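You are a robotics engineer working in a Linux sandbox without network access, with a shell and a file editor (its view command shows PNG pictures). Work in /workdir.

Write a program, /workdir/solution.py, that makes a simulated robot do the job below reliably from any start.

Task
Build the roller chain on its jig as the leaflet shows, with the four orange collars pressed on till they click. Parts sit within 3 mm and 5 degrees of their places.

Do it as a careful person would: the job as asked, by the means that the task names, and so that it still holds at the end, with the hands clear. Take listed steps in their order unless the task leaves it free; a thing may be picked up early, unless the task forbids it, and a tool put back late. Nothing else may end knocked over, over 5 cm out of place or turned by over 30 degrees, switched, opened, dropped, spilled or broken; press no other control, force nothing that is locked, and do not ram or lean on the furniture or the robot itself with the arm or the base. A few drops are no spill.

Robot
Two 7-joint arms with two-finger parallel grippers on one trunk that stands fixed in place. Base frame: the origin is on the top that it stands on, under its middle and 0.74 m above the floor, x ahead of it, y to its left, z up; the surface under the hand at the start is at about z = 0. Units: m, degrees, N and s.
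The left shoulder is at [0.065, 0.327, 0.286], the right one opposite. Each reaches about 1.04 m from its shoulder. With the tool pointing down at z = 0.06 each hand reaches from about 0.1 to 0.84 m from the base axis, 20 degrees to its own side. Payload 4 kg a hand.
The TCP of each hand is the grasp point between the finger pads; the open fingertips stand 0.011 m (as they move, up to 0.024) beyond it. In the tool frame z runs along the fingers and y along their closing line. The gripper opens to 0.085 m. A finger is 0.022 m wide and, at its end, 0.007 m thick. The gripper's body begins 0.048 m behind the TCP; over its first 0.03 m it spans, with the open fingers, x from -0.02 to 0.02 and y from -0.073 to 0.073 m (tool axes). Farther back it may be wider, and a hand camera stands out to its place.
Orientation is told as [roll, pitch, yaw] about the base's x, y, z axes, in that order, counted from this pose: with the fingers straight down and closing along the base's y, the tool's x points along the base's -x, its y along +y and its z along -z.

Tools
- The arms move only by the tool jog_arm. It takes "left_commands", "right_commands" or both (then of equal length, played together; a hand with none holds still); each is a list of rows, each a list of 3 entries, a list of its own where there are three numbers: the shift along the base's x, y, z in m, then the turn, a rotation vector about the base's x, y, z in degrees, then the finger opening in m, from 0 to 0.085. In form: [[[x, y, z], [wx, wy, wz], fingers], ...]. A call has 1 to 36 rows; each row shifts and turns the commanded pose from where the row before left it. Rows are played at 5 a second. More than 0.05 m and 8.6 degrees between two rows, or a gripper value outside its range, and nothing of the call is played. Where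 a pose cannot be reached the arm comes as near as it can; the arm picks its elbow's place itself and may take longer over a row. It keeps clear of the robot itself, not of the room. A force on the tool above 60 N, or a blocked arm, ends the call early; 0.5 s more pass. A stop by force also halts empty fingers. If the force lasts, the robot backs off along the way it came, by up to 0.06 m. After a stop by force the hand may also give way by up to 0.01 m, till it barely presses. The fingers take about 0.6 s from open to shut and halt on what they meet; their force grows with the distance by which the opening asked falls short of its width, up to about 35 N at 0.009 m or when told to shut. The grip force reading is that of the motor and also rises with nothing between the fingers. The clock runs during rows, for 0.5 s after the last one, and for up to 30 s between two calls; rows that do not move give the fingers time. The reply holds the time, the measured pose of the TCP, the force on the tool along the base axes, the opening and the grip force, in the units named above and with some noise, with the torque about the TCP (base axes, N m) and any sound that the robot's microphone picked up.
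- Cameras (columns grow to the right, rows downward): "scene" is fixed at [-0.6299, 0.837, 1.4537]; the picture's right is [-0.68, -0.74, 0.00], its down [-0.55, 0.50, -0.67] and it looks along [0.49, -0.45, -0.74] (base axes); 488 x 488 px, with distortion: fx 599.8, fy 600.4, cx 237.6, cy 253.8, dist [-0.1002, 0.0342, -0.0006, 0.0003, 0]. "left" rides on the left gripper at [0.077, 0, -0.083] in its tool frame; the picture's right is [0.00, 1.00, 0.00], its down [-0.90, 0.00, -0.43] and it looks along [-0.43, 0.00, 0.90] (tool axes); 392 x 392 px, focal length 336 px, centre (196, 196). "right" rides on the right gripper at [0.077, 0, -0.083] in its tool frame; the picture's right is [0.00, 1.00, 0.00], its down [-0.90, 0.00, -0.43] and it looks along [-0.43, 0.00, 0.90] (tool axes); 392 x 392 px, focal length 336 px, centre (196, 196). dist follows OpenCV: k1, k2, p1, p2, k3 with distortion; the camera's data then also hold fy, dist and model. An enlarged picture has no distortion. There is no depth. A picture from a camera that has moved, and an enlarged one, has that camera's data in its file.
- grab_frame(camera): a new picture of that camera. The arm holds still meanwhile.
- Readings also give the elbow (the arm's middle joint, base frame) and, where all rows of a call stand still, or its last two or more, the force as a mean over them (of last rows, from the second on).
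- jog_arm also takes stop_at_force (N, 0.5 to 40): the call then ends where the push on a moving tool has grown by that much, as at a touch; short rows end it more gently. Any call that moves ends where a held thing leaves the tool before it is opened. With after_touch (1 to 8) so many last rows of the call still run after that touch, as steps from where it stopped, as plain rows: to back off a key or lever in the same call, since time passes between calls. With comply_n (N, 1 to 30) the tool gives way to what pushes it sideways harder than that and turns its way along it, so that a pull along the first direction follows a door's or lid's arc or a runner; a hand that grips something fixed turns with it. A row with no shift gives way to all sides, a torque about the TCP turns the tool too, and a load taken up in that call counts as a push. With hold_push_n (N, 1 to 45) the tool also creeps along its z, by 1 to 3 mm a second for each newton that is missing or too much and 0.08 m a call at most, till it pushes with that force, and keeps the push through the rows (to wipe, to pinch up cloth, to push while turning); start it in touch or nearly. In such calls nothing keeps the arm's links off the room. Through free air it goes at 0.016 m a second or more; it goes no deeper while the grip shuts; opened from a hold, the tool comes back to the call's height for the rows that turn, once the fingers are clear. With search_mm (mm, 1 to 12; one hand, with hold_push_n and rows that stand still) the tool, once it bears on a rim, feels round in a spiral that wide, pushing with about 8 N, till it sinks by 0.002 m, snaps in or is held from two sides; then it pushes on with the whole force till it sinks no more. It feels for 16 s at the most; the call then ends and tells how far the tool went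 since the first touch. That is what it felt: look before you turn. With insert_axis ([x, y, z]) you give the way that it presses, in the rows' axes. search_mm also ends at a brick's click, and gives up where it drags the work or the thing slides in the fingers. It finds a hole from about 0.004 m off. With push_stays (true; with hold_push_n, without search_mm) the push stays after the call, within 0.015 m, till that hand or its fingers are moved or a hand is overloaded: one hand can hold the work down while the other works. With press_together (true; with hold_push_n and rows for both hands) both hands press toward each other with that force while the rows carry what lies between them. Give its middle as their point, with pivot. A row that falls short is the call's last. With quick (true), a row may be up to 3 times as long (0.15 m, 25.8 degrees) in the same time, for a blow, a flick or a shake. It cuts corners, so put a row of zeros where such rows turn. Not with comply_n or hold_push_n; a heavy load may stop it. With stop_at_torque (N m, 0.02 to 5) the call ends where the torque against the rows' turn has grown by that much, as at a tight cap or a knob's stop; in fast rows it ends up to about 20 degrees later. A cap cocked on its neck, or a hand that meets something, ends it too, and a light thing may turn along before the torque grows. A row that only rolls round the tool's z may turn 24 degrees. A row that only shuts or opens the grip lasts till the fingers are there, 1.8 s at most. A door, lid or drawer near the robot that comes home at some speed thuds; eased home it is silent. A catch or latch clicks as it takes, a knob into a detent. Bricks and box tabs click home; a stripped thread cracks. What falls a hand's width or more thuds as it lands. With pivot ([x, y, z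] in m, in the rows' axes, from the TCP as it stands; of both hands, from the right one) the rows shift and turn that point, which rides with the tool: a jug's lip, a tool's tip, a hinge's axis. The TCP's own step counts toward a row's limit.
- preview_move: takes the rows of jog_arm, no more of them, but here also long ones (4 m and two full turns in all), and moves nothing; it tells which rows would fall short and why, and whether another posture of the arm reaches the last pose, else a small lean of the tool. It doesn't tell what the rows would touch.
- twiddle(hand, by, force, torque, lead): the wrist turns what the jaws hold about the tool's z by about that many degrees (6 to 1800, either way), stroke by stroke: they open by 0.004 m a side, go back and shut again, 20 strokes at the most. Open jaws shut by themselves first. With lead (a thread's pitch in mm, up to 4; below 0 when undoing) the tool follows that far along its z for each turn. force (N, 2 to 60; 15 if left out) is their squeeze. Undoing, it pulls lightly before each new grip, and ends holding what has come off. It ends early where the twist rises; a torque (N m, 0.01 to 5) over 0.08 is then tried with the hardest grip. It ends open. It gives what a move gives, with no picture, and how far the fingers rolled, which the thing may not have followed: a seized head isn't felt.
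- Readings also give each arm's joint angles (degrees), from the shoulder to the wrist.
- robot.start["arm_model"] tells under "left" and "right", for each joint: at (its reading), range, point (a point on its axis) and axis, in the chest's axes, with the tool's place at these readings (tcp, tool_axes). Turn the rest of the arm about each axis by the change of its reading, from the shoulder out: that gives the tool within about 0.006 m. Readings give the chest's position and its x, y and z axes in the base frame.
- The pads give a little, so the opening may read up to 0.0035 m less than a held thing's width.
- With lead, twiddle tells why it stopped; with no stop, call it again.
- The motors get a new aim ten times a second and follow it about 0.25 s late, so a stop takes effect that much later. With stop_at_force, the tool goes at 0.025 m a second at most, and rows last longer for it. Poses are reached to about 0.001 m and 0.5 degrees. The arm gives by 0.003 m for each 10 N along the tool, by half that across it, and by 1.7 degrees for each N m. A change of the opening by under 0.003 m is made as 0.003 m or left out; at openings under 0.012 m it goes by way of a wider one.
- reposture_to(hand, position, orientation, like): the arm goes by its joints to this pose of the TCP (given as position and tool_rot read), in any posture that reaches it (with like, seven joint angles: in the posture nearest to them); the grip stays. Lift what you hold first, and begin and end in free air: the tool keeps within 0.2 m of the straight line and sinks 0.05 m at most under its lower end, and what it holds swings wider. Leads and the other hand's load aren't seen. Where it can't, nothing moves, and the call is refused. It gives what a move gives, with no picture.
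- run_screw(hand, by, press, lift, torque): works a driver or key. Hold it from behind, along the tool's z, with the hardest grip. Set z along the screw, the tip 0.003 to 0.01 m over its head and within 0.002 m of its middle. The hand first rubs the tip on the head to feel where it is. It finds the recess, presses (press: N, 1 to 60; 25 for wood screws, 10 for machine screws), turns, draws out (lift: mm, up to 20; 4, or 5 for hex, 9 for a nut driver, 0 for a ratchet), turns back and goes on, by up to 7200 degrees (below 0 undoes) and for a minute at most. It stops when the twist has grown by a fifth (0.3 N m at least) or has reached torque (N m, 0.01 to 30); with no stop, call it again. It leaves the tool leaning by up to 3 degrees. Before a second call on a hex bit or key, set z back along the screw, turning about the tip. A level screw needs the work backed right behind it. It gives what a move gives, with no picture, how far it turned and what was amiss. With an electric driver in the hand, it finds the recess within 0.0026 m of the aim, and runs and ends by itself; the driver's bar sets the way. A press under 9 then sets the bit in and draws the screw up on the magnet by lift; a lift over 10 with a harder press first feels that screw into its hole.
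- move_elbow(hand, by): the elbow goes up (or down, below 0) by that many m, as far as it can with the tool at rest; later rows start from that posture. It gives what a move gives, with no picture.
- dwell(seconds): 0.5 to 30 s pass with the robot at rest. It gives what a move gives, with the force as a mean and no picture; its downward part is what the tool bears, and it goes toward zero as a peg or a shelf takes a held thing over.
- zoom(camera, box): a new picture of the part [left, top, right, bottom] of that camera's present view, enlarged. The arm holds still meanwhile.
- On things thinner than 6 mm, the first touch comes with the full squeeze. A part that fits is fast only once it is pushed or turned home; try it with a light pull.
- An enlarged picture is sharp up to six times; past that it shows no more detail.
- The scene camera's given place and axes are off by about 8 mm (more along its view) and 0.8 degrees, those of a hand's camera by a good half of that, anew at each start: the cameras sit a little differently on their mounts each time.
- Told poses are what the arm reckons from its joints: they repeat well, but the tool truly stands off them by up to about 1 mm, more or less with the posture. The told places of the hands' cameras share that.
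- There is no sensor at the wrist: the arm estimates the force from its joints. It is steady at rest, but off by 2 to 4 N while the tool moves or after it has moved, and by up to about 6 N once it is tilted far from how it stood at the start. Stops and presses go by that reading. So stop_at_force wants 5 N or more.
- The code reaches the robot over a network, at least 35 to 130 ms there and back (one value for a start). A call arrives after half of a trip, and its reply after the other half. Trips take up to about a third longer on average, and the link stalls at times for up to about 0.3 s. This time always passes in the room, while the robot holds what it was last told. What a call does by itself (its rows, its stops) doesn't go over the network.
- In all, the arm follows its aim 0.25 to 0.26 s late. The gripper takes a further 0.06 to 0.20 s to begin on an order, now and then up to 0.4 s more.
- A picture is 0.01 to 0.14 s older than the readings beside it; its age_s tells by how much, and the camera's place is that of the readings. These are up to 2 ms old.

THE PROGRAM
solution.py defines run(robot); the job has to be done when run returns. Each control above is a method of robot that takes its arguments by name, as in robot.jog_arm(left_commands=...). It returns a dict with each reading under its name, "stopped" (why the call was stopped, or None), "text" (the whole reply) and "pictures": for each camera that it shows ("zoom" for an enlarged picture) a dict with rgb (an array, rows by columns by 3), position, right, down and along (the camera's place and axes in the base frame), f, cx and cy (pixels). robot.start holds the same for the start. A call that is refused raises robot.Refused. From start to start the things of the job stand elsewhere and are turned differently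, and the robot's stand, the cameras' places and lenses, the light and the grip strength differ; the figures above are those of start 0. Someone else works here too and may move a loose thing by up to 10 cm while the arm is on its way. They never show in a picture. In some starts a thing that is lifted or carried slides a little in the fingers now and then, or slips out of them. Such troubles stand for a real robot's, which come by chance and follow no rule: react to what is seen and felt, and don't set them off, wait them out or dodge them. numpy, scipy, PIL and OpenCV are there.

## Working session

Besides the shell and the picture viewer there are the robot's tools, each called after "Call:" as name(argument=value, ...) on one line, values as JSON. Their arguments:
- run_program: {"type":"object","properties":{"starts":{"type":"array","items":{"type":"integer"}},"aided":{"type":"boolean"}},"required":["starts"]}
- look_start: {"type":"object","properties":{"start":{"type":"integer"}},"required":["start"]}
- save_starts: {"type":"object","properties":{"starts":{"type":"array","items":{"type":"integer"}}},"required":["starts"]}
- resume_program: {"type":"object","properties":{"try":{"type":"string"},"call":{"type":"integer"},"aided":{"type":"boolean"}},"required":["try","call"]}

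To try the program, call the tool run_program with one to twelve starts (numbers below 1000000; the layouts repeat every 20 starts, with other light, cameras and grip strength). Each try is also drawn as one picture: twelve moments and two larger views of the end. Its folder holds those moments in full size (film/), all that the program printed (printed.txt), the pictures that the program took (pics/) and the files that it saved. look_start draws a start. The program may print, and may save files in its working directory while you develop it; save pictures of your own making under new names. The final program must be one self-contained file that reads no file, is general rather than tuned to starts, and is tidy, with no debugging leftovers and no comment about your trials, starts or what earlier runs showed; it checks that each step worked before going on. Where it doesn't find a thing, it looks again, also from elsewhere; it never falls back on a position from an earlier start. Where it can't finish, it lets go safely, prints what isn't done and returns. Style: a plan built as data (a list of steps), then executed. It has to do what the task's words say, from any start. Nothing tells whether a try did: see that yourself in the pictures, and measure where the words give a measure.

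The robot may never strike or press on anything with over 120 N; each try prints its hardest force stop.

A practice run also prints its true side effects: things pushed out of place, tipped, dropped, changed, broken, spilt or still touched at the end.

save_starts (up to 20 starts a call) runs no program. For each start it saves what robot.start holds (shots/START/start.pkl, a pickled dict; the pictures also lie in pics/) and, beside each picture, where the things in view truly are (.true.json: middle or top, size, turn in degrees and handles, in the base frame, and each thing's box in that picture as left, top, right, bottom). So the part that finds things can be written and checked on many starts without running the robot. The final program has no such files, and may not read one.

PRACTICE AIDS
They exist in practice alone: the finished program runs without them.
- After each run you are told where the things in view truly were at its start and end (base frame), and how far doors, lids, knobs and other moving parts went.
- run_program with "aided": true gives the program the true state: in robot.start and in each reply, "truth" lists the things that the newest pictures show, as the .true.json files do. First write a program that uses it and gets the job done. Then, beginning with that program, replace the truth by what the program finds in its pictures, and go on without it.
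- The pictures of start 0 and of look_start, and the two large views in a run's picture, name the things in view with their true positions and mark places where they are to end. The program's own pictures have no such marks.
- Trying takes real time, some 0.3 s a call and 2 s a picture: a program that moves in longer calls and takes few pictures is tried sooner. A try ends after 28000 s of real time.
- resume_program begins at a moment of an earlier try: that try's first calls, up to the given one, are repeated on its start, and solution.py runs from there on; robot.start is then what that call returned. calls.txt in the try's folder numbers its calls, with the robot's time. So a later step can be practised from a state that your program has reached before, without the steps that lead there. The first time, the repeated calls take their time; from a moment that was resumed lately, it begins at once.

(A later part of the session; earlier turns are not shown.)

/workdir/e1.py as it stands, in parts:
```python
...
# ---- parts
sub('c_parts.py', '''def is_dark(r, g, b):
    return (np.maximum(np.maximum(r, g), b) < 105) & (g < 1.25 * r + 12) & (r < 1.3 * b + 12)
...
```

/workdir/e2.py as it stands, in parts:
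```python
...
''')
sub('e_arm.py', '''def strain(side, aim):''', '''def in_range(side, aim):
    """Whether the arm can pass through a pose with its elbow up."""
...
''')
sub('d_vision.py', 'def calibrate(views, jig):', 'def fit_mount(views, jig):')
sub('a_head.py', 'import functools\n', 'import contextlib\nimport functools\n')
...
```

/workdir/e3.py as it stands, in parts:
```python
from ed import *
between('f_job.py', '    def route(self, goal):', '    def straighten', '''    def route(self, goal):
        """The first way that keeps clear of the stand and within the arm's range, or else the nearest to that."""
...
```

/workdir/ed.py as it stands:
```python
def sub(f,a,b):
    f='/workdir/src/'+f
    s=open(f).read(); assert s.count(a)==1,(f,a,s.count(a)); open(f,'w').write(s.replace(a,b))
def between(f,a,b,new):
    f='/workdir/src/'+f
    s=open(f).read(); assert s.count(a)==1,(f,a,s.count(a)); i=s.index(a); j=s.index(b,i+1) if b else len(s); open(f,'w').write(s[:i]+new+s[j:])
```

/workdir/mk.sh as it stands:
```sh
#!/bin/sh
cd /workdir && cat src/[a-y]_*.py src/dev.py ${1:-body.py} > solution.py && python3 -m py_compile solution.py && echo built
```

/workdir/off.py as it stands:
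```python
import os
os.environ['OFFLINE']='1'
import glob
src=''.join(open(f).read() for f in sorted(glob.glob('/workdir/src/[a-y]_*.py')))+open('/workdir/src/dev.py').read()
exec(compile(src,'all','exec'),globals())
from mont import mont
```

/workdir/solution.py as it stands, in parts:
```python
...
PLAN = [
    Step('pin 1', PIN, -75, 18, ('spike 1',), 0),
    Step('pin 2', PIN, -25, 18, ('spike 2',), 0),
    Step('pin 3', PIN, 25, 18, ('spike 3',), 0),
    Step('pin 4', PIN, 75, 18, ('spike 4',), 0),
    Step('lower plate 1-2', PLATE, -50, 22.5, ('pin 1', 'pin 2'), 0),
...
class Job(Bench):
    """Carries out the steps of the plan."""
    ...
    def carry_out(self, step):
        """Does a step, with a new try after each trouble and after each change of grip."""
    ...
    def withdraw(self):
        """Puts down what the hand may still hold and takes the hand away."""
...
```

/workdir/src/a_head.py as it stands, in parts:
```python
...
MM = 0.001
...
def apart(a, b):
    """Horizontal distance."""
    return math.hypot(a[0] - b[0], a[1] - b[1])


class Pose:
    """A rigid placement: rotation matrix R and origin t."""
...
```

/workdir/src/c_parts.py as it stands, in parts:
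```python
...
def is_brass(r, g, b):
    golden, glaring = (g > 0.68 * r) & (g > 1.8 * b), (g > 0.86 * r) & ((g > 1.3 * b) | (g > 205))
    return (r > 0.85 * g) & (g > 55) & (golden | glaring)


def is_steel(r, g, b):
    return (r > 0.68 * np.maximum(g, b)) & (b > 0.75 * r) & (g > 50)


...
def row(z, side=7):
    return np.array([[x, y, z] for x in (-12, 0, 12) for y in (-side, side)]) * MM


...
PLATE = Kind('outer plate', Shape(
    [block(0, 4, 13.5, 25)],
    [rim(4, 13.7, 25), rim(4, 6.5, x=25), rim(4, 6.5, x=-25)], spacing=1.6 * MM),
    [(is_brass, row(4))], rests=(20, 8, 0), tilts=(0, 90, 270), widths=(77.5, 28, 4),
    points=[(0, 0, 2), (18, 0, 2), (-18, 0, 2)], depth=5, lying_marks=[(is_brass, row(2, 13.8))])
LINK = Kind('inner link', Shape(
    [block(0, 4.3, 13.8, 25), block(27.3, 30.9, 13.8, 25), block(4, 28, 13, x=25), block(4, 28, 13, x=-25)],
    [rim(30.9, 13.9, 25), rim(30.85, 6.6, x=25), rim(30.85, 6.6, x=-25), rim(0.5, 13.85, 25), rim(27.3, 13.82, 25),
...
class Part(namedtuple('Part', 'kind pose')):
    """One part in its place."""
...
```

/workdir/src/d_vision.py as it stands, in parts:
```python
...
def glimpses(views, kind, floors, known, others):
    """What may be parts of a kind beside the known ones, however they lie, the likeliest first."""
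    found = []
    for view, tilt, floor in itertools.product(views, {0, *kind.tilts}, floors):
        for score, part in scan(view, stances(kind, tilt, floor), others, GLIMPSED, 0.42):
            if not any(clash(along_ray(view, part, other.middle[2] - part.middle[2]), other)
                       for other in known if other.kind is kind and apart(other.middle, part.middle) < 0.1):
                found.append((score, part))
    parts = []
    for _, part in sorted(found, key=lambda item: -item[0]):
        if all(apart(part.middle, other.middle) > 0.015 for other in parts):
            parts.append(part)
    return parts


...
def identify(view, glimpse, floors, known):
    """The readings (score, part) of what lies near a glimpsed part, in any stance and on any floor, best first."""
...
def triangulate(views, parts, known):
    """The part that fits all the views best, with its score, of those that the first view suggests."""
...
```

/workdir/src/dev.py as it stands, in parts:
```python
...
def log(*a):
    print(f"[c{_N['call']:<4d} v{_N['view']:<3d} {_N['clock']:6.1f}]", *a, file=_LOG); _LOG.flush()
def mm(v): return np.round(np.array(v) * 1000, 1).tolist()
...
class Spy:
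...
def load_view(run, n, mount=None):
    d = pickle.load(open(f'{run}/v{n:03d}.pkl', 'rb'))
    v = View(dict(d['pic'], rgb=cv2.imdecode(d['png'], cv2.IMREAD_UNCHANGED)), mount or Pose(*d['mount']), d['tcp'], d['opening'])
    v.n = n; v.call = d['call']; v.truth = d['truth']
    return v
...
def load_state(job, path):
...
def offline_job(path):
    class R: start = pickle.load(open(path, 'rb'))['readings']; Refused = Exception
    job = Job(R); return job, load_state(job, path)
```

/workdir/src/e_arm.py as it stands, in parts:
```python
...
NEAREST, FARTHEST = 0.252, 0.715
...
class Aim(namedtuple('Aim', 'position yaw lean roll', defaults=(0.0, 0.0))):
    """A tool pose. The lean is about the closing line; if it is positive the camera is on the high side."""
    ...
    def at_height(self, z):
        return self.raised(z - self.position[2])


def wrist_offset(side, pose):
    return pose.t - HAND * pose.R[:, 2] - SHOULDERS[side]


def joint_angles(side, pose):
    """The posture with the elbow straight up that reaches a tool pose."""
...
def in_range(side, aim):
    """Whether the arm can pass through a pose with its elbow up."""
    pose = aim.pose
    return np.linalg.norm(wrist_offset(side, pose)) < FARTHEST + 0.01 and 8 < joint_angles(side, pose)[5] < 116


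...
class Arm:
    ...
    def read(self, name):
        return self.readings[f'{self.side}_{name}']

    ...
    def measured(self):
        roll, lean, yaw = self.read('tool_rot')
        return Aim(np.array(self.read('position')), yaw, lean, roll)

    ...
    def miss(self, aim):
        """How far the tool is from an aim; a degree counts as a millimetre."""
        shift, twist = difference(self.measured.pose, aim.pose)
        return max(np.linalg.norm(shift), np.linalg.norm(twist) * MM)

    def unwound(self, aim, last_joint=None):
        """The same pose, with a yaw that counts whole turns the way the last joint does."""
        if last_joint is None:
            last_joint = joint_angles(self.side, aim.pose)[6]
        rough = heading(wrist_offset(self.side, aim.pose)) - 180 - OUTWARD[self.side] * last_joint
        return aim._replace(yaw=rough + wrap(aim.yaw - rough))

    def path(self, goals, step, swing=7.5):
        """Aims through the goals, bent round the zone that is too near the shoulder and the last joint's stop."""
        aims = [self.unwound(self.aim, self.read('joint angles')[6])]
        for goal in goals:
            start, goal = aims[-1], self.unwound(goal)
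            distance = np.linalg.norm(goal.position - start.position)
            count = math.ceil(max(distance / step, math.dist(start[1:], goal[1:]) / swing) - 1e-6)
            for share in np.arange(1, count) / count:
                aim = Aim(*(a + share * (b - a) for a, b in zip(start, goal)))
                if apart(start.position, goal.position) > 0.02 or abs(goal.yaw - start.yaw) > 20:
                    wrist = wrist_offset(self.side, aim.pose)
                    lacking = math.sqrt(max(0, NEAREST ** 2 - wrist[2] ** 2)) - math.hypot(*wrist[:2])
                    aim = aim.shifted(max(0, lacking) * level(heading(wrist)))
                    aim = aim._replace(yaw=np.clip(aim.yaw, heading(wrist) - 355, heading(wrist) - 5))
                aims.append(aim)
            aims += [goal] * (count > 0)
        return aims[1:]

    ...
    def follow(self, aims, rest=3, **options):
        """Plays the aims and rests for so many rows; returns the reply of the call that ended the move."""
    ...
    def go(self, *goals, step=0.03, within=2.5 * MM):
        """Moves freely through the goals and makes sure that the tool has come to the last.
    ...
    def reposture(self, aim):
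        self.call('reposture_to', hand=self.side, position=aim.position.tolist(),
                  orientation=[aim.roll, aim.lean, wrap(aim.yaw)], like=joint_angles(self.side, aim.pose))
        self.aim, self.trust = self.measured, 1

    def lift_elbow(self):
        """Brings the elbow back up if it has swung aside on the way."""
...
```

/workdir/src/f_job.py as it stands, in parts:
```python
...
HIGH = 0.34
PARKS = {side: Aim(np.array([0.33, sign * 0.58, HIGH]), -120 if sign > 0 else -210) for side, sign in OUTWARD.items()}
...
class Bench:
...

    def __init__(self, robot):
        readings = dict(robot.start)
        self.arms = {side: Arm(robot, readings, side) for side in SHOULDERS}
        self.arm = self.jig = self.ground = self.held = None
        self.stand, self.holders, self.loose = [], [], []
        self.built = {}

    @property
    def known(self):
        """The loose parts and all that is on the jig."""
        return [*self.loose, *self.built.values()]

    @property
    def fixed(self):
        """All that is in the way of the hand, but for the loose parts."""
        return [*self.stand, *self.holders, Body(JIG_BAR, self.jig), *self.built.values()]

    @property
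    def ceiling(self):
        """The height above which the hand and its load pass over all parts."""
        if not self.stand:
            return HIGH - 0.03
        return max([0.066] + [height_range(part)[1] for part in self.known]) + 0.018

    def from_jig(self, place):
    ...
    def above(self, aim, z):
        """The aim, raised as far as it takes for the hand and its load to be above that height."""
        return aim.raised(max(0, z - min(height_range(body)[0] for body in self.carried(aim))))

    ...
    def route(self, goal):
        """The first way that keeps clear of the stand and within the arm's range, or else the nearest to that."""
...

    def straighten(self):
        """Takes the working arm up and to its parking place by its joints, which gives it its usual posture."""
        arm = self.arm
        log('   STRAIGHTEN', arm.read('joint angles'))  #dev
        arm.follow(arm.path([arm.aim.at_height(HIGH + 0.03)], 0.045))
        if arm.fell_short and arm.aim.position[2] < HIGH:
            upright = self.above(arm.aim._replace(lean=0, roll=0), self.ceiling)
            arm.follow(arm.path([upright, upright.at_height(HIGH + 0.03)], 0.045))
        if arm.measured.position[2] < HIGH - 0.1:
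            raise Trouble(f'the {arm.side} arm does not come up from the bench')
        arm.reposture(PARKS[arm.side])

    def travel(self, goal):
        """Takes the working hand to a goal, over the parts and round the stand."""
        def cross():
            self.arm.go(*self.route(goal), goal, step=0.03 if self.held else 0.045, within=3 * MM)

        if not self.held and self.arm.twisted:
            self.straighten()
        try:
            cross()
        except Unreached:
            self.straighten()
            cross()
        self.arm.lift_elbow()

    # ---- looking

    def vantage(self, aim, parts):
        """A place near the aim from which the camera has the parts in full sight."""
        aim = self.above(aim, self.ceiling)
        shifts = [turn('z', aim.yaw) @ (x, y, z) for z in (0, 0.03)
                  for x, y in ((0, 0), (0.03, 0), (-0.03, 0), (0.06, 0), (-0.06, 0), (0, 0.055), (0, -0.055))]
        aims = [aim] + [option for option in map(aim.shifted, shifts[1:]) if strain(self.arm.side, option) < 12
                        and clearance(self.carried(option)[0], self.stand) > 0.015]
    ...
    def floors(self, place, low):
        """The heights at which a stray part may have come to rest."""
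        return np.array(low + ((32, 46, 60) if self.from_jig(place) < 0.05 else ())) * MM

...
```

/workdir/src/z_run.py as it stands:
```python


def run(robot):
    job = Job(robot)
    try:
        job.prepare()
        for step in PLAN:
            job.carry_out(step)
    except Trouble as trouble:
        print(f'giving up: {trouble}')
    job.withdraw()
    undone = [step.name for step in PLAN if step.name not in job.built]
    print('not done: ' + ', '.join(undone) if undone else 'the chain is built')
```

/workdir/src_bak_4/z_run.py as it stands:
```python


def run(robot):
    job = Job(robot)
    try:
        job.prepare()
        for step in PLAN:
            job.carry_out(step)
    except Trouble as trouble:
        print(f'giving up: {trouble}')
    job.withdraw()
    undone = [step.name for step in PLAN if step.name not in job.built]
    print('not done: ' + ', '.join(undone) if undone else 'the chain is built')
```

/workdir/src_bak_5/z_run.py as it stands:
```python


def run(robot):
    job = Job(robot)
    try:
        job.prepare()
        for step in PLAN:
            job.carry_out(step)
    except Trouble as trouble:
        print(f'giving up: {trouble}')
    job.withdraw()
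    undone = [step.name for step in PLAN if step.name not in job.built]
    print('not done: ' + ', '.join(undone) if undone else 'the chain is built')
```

```bash
cd /workdir && rm -rf src_bak_6 && cp -r src src_bak_6 && python3 - <<'E'
from ed import *
sub('c_parts.py', """def is_steel(r, g, b):""", """def is_not_brass(r, g, b):
    return ~is_brass(r, g, b)


def is_steel(r, g, b):""")
sub('c_parts.py', """    points=[(0, 0, 2), (18, 0, 2), (-18, 0, 2)], depth=5, lying_marks=[(is_brass, row(2, 13.8))])
""", """    points=[(0, 0, 2), (18, 0, 2), (-18, 0, 2)], depth=5,
    lying_marks=[(is_brass, row(2, 13.8)), (is_not_brass, row(-4, 13.8)), (is_not_brass, row(8, 13.8))])
""")
sub('e_arm.py', """    \"\"\"Whether the arm can pass through a pose with its elbow up.\"\"\"
    pose = aim.pose
    return np.linalg.norm(wrist_offset(side, pose)) < FARTHEST + 0.01 and 8 < joint_angles(side, pose)[5] < 116
""", """    \"\"\"Whether the arm can pass through a pose with its elbow up and without flipping its wrist.\"\"\"
    span, joints = np.linalg.norm(wrist_offset(side, aim.pose)), joint_angles(side, aim.pose)
    return span < FARTHEST + 0.01 and abs(joints[4]) < 113 and 9 < joints[5] < 116
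""")
sub('e_arm.py', """    @property
    def twisted(self):
        \"\"\"Whether the upper arm has rolled far round or the wrist has flipped over.\"\"\"
        joints = self.read('joint angles')
        return abs(joints[2]) > 90 or joints[5] < 0
""", """    @property
    def flipped(self):
        \"\"\"Whether the wrist is bent the other way than usual.\"\"\"
        return self.read('joint angles')[5] < 0

    @property
    def twisted(self):
        \"\"\"Whether the upper arm has rolled far round or the wrist has flipped.\"\"\"
        return abs(self.read('joint angles')[2]) > 90 or self.flipped
""")
sub('e_arm.py', """        aims = [self.unwound(self.aim, self.read('joint angles')[6])]
""", """        aims = [self.unwound(self.aim, None if self.flipped else self.read('joint angles')[6])]
""")
between('f_job.py', """    def straighten(self):""", """    # ---- looking""", '''    def straighten(self):
        """Gives the working arm its usual posture, if it can: it rises and goes by its joints to a place on high."""
        arm, park = self.arm, PARKS[self.arm.side]
        log('   STRAIGHTEN', arm.read('joint angles'))  #dev
        arm.follow([arm.aim.at_height(HIGH + 0.03)])
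        for swing in (0, 30, -60):
            if arm.fell_short and arm.aim.position[2] < HIGH:
                upright = self.above(Aim(arm.aim.position, arm.aim.yaw + swing), self.ceiling)
                arm.follow([upright, upright.at_height(HIGH + 0.03)])
        if arm.measured.position[2] > HIGH - 0.1:
            for goal in (park, park._replace(position=park.position * (1.2, 0.4, 1.3))):
                with contextlib.suppress(Trouble):
                    return arm.reposture(goal)

    def travel(self, goal):
        """Takes the working hand to a goal, over the parts and round the stand."""
        def cross():
            self.arm.go(*self.route(goal), goal, step=0.03 if self.held else 0.045, within=3 * MM)

        if not self.held and self.arm.twisted:
            self.straighten()
        with contextlib.suppress(Unreached):
            cross()
        if self.arm.flipped or self.arm.miss(goal) >= 3 * MM:
            self.straighten()
            cross()
        self.arm.lift_elbow()

''')
E
cat > t40.py <<'E'
from off import *
import time
def state(run, call):
    fs = sorted(glob.glob(f'runs/{run}/state_*.pkl'), key=lambda f: int(f.split('_')[-1][:-4]))
    return offline_job([f for f in fs if int(f.split('_')[-1][:-4]) <= call][-1])[0]
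def show(ps): return [(mm(p.middle), round(p.pose.tilt)) for p in ps[:4]]
for run, call, first, gone, pair, g in (('031_start76', 302, 111, (0.124, -0.02), (115, 116), (259, 292.8, 73.6)), ('031_start76', 302, 133, (0.124, -0.02), (137, 138), (283.8, 247.4, 45.8)),
                               ('028_start68', 339, 128, (0.129, 0.051), (132, 133), (229.1, 53.6, 29.4)), ('031_start74', 394, 148, (0.249, -0.361), (152, 153), (238.2, -332, 17.5))):
    job = state(run, call)
    job.loose = [p for p in job.loose if apart(p.middle, gone) > 0.015]
    views = [load_view('runs/' + run, n) for n in range(first, first + 4)]
    t = time.time()
    print(run, show(glimpses(views, PLATE, job.floors(np.array(g) * MM, (4, 16)), job.known, job.stand)), round(time.time() - t), flush=True)
    v1, v2 = (load_view('runs/' + run, n) for n in pair)
    gl = Part(PLATE, Pose(np.array(g) * MM))
    r = identify(v1, gl, job.floors(gl.middle, (0, 9, 18)), job.known)
    print('   ', [(round(float(s), 2), round(p.pose.tilt), mm(p.middle)) for s, p in r[:4]], round(time.time() - t), flush=True)
    ps = [p for s, p in r[:3] if s > 0.4]
    if ps:
        s, p = triangulate([v1, v2], ps, job.known)
        print('   ', s, p and (round(p.pose.tilt), mm(p.middle)))
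E
cat > t41.py <<'E'
from off import *
run = 'runs/027_start75'
views = [load_view(run, n) for n in range(1, 5)]
print([(mm(p.middle), round(p.pose.tilt)) for p in glimpses(views, PLATE, np.array([4, 16]) * MM, [], [])[:5]])
for pair, g in (((5, 6), (270.9, -202.7, 17.9)), ((10, 11), (330, 49.5, 14.4))):
    v1, v2 = (load_view(run, n) for n in pair)
    r = identify(v1, Part(PLATE, Pose(np.array(g) * MM)), np.array([0, 9, 18]) * MM, [])
    print('   ', [(round(float(s), 2), round(p.pose.tilt), mm(p.middle)) for s, p in r[:4]])
    s, p = triangulate([v1, v2], [p for s, p in r[:3] if s > 0.4], [])
    print('   ', s, p and (round(p.pose.tilt), mm(p.middle)))
E
(timeout 560 python3 t40.py > tmp/t40.txt 2>&1 &) ; timeout 400 python3 t41.py; sleep 200; cat tmp/t40.txt
```

```text
[([270.9, -202.7, 17.9], 90)]
    [(0.92, 89, [264.7, -205.2, 14.4]), (0.91, 89, [267.4, -204.4, 19.1]), (0.71, 90, [261.3, -206.4, 20.0]), (0.51, 91, [266.2, -202.7, 11.5])]
    0.8437175546671044 (89, [269.4, -203.7, 19.4])
    [(0.82, 92, [338.2, 48.9, 13.8]), (0.77, 92, [337.0, 48.5, 23.4]), (0.0, 5, [343.6, 38.4, -2.2]), (0.0, 4, [343.4, 38.6, 11.0])]
    0.8345924142193526 (92, [338.6, 49.2, 15.2])
031_start76 [([281.1, 297.0, 73.7], 85), ([283.3, 243.0, 45.7], 85), ([236.6, 139.4, 13.3], 8), ([259.5, 352.8, 73.9], 88)] 51
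    [(0.44, 7, [260.4, 272.6, 65.6]), (0.0, 2, [270.6, 270.7, 59.0]), (0.0, 84, [284.0, 310.6, 45.6]), (0.0, 95, [237.9, 265.8, 22.2])] 77
    0.37953689480706787 (1, [260.6, 272.8, 59.9])
031_start76 [([259.0, 353.7, 17.5], 91), ([280.6, 300.2, 73.8], 83), ([259.0, 383.3, 29.5], 91), ([285.2, 275.0, 55.7], 2)] 38
    [(0.43, 4, [280.3, 268.1, 62.3]), (0.42, 151, [278.3, 270.1, 69.4]), (0.0, 2, [270.0, 270.1, 58.7]), (0.0, 97, [254.1, 248.2, 59.4])] 66
    0.3430130424038841 (152, [278.4, 270.6, 75.5])
028_start68 [([138.8, 77.3, 11.2], 1), ([98.7, 82.3, 7.1], 1), ([145.5, 94.6, 7.4], 1), ([124.3, 70.2, 8.6], 2)] 17
    [(0.0, 3, [257.3, 59.9, 17.5]), (0.0, 4, [256.1, 60.3, 19.2]), (0.0, 92, [248.6, 40.2, 22.7]), (0.0, 92, [244.5, 41.0, 31.8])] 28
031_start74 [([231.2, -348.1, 18.7], 15), ([218.1, -357.2, 20.7], 2), ([214.2, -372.2, 20.5], 1), ([248.6, -347.8, 19.1], 2)] 19
    [(0.89, 17, [231.2, -348.1, 20.3]), (0.89, 17, [231.2, -348.1, 20.4]), (0.0, 87, [241.7, -305.0, 12.8]), (0.0, 88, [242.2, -318.7, 28.6])] 25
    0.8924954538265559 (17, [231.2, -348.1, 20.3])
```

```bash
cd /workdir && python3 - <<'E'
from ed import *
sub('d_vision.py', """                found.append((score, part))
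    parts = []
""", """                mere_line = kind is PLATE and part.lying
                found.append((score * (0.7 if mere_line else 1), part))
    parts = []
""")
E
cat > mkmulti.py <<'E'
# mkmulti.py run:state:clock:x,y,side ...  -> solution.py that restores the state whose clock is nearest
import sys, base64, subprocess
cases = []
for a in sys.argv[1:]:
    run, st, clock, rest = a.split(':'); x, y, side = rest.split(',')
    cases.append((float(clock), base64.b64encode(open(f'runs/{run}/state_{st}.pkl', 'rb').read()).decode(), (float(x), float(y)), side))
open('tmp/body_res.py', 'w').write(f"""import base64
CASES = {cases!r}
def run(robot):
    import traceback
    robot = Spy(robot)
    _, b, gone, side = min(CASES, key=lambda c: abs(c[0] - robot.start['clock']))
    open('st.pkl', 'wb').write(base64.b64decode(b))
    job = Job(robot); index = load_state(job, 'st.pkl')
    for arm in job.arms.values(): arm.aim = arm.measured
    job.loose = [p for p in job.loose if apart(p.middle, gone) > 0.012]
    job.arm = job.arms[side]
    examine = job.examine
    def timed(glimpse):
        if time.process_time() > 700: raise TimeoutError('practice cap')
        examine(glimpse)
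    job.examine = timed
    try:
        job.carry_out(PLAN[index])
        log('DONE'); print('DONE')
    except Trouble as t: log('TROUBLE', t); print('TROUBLE', t)
    except Exception: log('CRASH', traceback.format_exc()); print('CRASH')
    job.withdraw()
""")
subprocess.run(['./mk.sh', 'tmp/body_res.py'])
E
for r in 62 79 76; do echo == $r; grep -n 'INJECTED drop |' runs/031_start$r/log.txt | cut -c1-90; ls runs/031_start$r/state_* | sed 's/.*state_//' | sort -n | tail -2; done; sed -n '/STEP peg 4/,/identify/p' runs/031_start62/log.txt | grep -v posture | cut -c1-170; grep -A5 ' 2374.5 s' runs/031_start79/calls.txt; grep -A5 ' 720.2 s' runs/031_start76/calls.txt
```

```text
== 62
62:[c85   v36   189.7]    > jog_arm INJECTED drop |  [279.4, 457.0, 128.3]
93:[c123  v50   296.3]    > jog_arm INJECTED drop |  [276.5, 382.5, 127.7]
245:[c294  v106  683.4]    > jog_arm INJECTED drop |  [203.8, 41.6, 118.3]
349:[c409  v144 1032.8]    > jog_arm INJECTED drop |  [237.4, 308.1, 117.4]
381:[c447  v158 1165.8]    > jog_arm INJECTED drop |  [301.0, 431.7, 141.8]
414:[c489  v172 1262.3]    > jog_arm INJECTED drop |  [284.0, 258.6, 170.9]
439.pkl
481.pkl
== 79
73:[c95   v41   211.0]    > jog_arm INJECTED drop |  [271.3, 294.9, 127.2]
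104:[c133  v55   330.4]    > jog_arm INJECTED drop |  [247.2, 536.9, 127.1]
233:[c298  v130 1353.3]    > jog_arm INJECTED drop |  [292.9, 157.8, 107.5]
413:[c499  v196 1907.8]    > jog_arm INJECTED drop |  [239.7, 405.0, 116.1]
535:[c642  v244 2374.5]    > jog_arm INJECTED drop |  [269.0, 394.8, 170.7]
616.pkl
634.pkl
== 76
56:[c75   v35   165.8]    > jog_arm INJECTED drop |  [365.5, 540.0, 129.5]
190:[c226  v85   495.7]    > jog_arm INJECTED drop |  [374.2, 201.0, 100.7]
263:[c311  v111  720.2]    > jog_arm INJECTED drop |  [260.3, 247.0, 109.7]
279.pkl
302.pkl
[c481  v170 1242.9] STEP peg 4 650
[c481  v170 1242.9]   grasp 3.2 left <[313.3, 486.8, 65.0] y165.0 l0.0 r0.0> tilt 0 [0.0, 0.0, 41.0] 15.0 37.0 653
[c483  v171 1248.1]    pinpoint [313.1, 486.9, 12.8] 0.1 0.87 err[0.1, -0.1, -0.7] tilt 0
[c485  v172 1250.0]    pinpoint [313.0, 486.7, 13.1] 0.0 0.88 err[-0.0, -0.3, -0.4] tilt 0
[c486  v172 1253.5]    at [-0.1, 0.2, -0.2] [313.0, 486.7, 65.0]
[c487  v172 1255.1]    gripped 14.7 34.6 [0.5, -0.3, 0.1]
[c488  v172 1257.2]   seating 1.9 <[269.6, 145.3, 100.1] y165.0 l-0.3 r0.2>
[c489  v172 1262.3]    > jog_arm INJECTED drop |  [284.0, 258.6, 170.9]
[c489  v172 1262.3]   RETRY peg 4 the left arm was stopped: INJECTED drop
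[c497  v176 1269.8]   search peg [([325.3, 280.9, 7.4], 91), ([339.9, 294.1, 5.9], 97), ([287.6, 286.7, 65.5], 91), ([316.3, 295.5, 42.7], 179)] 668
[c499  v177 1284.8]    identify [325.3, 280.9, 7.4] [(np.float64(0.8), 90, [325.2, 281.0, 7.1]), (np.float64(0.8), 90, [325.2, 281.0, 7.1]), (np.float64(0.48), 8, [318.4,
647 2374.5 s jog_arm
648 2375.5 s jog_arm
649 2377.1 s jog_arm
650 2378.3 s jog_arm
651 2382.2 s jog_arm
652 2382.3 s zoom
314 720.2 s jog_arm
315 721.2 s jog_arm
316 722.8 s jog_arm
317 724.0 s jog_arm
318 730.4 s jog_arm
319 734.5 s move_elbow
```

```bash
cd /workdir && ls && cat mkmulti.py && cat mkfinal.sh && cat lg.sh && wc -l src/*.py
```

```text
__pycache__
body.py
body_drop.py
body_exp.py
devlib.py
e1.py
e2.py
e3.py
ed.py
k2.py
kin.py
layouts.json
lg.sh
mk.sh
mkfinal.sh
mkmulti.py
mkres.py
mont.py
off.py
pics
plates_near.py
runs
shots
sm.sh
solution.py
solution_clean_030.py
src
src_bak_1
src_bak_2
src_bak_3
src_bak_4
src_bak_5
src_bak_6
start0
t1.py
t10.py
t11.py
t12.py
t13.py
t14.py
t15.py
t16.py
t17.py
t18.py
t19.py
t2.py
t20.py
t21.py
t22.py
t23.py
t24.py
t25.py
t26.py
t27.py
t28.py
t29.py
t3.py
t30.py
t31.py
t32.py
t33.py
t34.py
t35.py
t36.py
t37.py
t38.py
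t39.py
t4.py
t40.py
t41.py
t5.py
t6.py
t7.py
t8.py
t9.py
tmp
# mkmulti.py run:state:clock:x,y,side ...  -> solution.py that restores the state whose clock is nearest
import sys, base64, subprocess
cases = []
for a in sys.argv[1:]:
    run, st, clock, rest = a.split(':'); x, y, side = rest.split(',')
    cases.append((float(clock), base64.b64encode(open(f'runs/{run}/state_{st}.pkl', 'rb').read()).decode(), (float(x), float(y)), side))
open('tmp/body_res.py', 'w').write(f"""import base64
CASES = {cases!r}
def run(robot):
    import traceback
    robot = Spy(robot)
    _, b, gone, side = min(CASES, key=lambda c: abs(c[0] - robot.start['clock']))
    open('st.pkl', 'wb').write(base64.b64decode(b))
    job = Job(robot); index = load_state(job, 'st.pkl')
    for arm in job.arms.values(): arm.aim = arm.measured
    job.loose = [p for p in job.loose if apart(p.middle, gone) > 0.012]
    job.arm = job.arms[side]
    examine = job.examine
    def timed(glimpse):
        if time.process_time() > 700: raise TimeoutError('practice cap')
        examine(glimpse)
    job.examine = timed
    try:
        job.carry_out(PLAN[index])
        log('DONE'); print('DONE')
    except Trouble as t: log('TROUBLE', t); print('TROUBLE', t)
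    except Exception: log('CRASH', traceback.format_exc()); print('CRASH')
    job.withdraw()
""")
subprocess.run(['./mk.sh', 'tmp/body_res.py'])
#!/bin/sh
cd /workdir && cat src/[a-y]_*.py src/z_run.py | grep -v '#dev$' > solution.py && python3 -m py_compile solution.py && awk 'length > 120 {print FILENAME": "FNR": "length}' solution.py && grep -n 'log(\|mm(\|truth' solution.py; wc -l solution.py; python3 -m pyflakes solution.py 2>/dev/null; echo built final
#!/bin/sh
# lg.sh run 'from step' 'to step'
sed -n "/STEP $2/,/STEP $3/p" runs/$1/log.txt | grep -v "posture" | sed 's/the commanded pose.*|//; s/np.float64//g; s/  */ /g' | cut -c1-${4:-190}
    96 src/a_head.py
   167 src/b_shapes.py
   198 src/c_parts.py
   491 src/d_vision.py
    89 src/dev.py
   234 src/e_arm.py
   305 src/f_job.py
    27 src/g_plan.py
   478 src/h_work.py
    13 src/z_run.py
  2098 total
```

```bash
cd /workdir && diff -r src_bak_6 src
```

```text
diff -r src_bak_6/c_parts.py src/c_parts.py
26a27,30
> def is_not_brass(r, g, b):
>     return ~is_brass(r, g, b)
> 
> 
87c91,92
<     points=[(0, 0, 2), (18, 0, 2), (-18, 0, 2)], depth=5, lying_marks=[(is_brass, row(2, 13.8))])
---
>     points=[(0, 0, 2), (18, 0, 2), (-18, 0, 2)], depth=5,
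>     lying_marks=[(is_brass, row(2, 13.8)), (is_not_brass, row(-4, 13.8)), (is_not_brass, row(8, 13.8))])
diff -r src_bak_6/d_vision.py src/d_vision.py
275c275,276
<                 found.append((score, part))
---
>                 mere_line = kind is PLATE and part.lying
>                 found.append((score * (0.7 if mere_line else 1), part))
diff -r src_bak_6/e_arm.py src/e_arm.py
58,60c58,60
<     """Whether the arm can pass through a pose with its elbow up."""
<     pose = aim.pose
<     return np.linalg.norm(wrist_offset(side, pose)) < FARTHEST + 0.01 and 8 < joint_angles(side, pose)[5] < 116
---
>     """Whether the arm can pass through a pose with its elbow up and without flipping its wrist."""
>     span, joints = np.linalg.norm(wrist_offset(side, aim.pose)), joint_angles(side, aim.pose)
>     return span < FARTHEST + 0.01 and abs(joints[4]) < 113 and 9 < joints[5] < 116
101a102,106
>     def flipped(self):
>         """Whether the wrist is bent the other way than usual."""
>         return self.read('joint angles')[5] < 0
> 
>     @property
103,105c108,109
<         """Whether the upper arm has rolled far round or the wrist has flipped over."""
<         joints = self.read('joint angles')
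<         return abs(joints[2]) > 90 or joints[5] < 0
---
>         """Whether the upper arm has rolled far round or the wrist has flipped."""
>         return abs(self.read('joint angles')[2]) > 90 or self.flipped
121c125
<         aims = [self.unwound(self.aim, self.read('joint angles')[6])]
---
>         aims = [self.unwound(self.aim, None if self.flipped else self.read('joint angles')[6])]
diff -r src_bak_6/f_job.py src/f_job.py
97,98c97,98
<         """Takes the working arm up and to its parking place by its joints, which gives it its usual posture."""
<         arm = self.arm
---
>         """Gives the working arm its usual posture, if it can: it rises and goes by its joints to a place on high."""
>         arm, park = self.arm, PARKS[self.arm.side]
100,106c100,108
<         arm.follow(arm.path([arm.aim.at_height(HIGH + 0.03)], 0.045))
<         if arm.fell_short and arm.aim.position[2] < HIGH:
<             upright = self.above(arm.aim._replace(lean=0, roll=0), self.ceiling)
<             arm.follow(arm.path([upright, upright.at_height(HIGH + 0.03)], 0.045))
<         if arm.measured.position[2] < HIGH - 0.1:
<             raise Trouble(f'the {arm.side} arm does not come up from the bench')
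<         arm.reposture(PARKS[arm.side])
---
>         arm.follow([arm.aim.at_height(HIGH + 0.03)])
>         for swing in (0, 30, -60):
>             if arm.fell_short and arm.aim.position[2] < HIGH:
>                 upright = self.above(Aim(arm.aim.position, arm.aim.yaw + swing), self.ceiling)
>                 arm.follow([upright, upright.at_height(HIGH + 0.03)])
>         if arm.measured.position[2] > HIGH - 0.1:
>             for goal in (park, park._replace(position=park.position * (1.2, 0.4, 1.3))):
>                 with contextlib.suppress(Trouble):
>                     return arm.reposture(goal)
115c117
<         try:
---
>         with contextlib.suppress(Unreached):
117c119
<         except Unreached:
---
>         if self.arm.flipped or self.arm.miss(goal) >= 3 * MM:
```

```bash
cd /workdir && python3 mkmulti.py 031_start62:481:1266:0.313,0.487,left 031_start79:634:2378:0.277,0.693,left 031_start76:302:724:0.124,-0.02,left; sed -n 490,502p runs/031_start62/calls.txt | cut -c1-160; echo; sed -n 644,654p runs/031_start79/calls.txt | cut -c1-160; echo; sed -n 311,320p runs/031_start76/calls.txt | cut -c1-160
```

```text
built
490 1250.1 s zoom
491 1253.5 s jog_arm
492 1255.1 s jog_arm
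493 1257.2 s jog_arm
494 1260.8 s jog_arm
495 1262.3 s jog_arm
496 1263.3 s jog_arm
497 1264.8 s jog_arm
498 1266.0 s jog_arm
499 1269.8 s jog_arm
500 1269.9 s zoom
501 1270.0 s zoom
502 1270.0 s zoom

644 2366.0 s jog_arm
645 2368.2 s jog_arm
646 2372.9 s jog_arm
647 2374.5 s jog_arm
648 2375.5 s jog_arm
649 2377.1 s jog_arm
650 2378.3 s jog_arm
651 2382.2 s jog_arm
652 2382.3 s zoom
653 2382.5 s zoom
654 2382.6 s zoom

311 712.9 s jog_arm
312 715.1 s jog_arm
313 718.4 s jog_arm
314 720.2 s jog_arm
315 721.2 s jog_arm
316 722.8 s jog_arm
317 724.0 s jog_arm
318 730.4 s jog_arm
319 734.5 s move_elbow
320 735.6 s jog_arm
```

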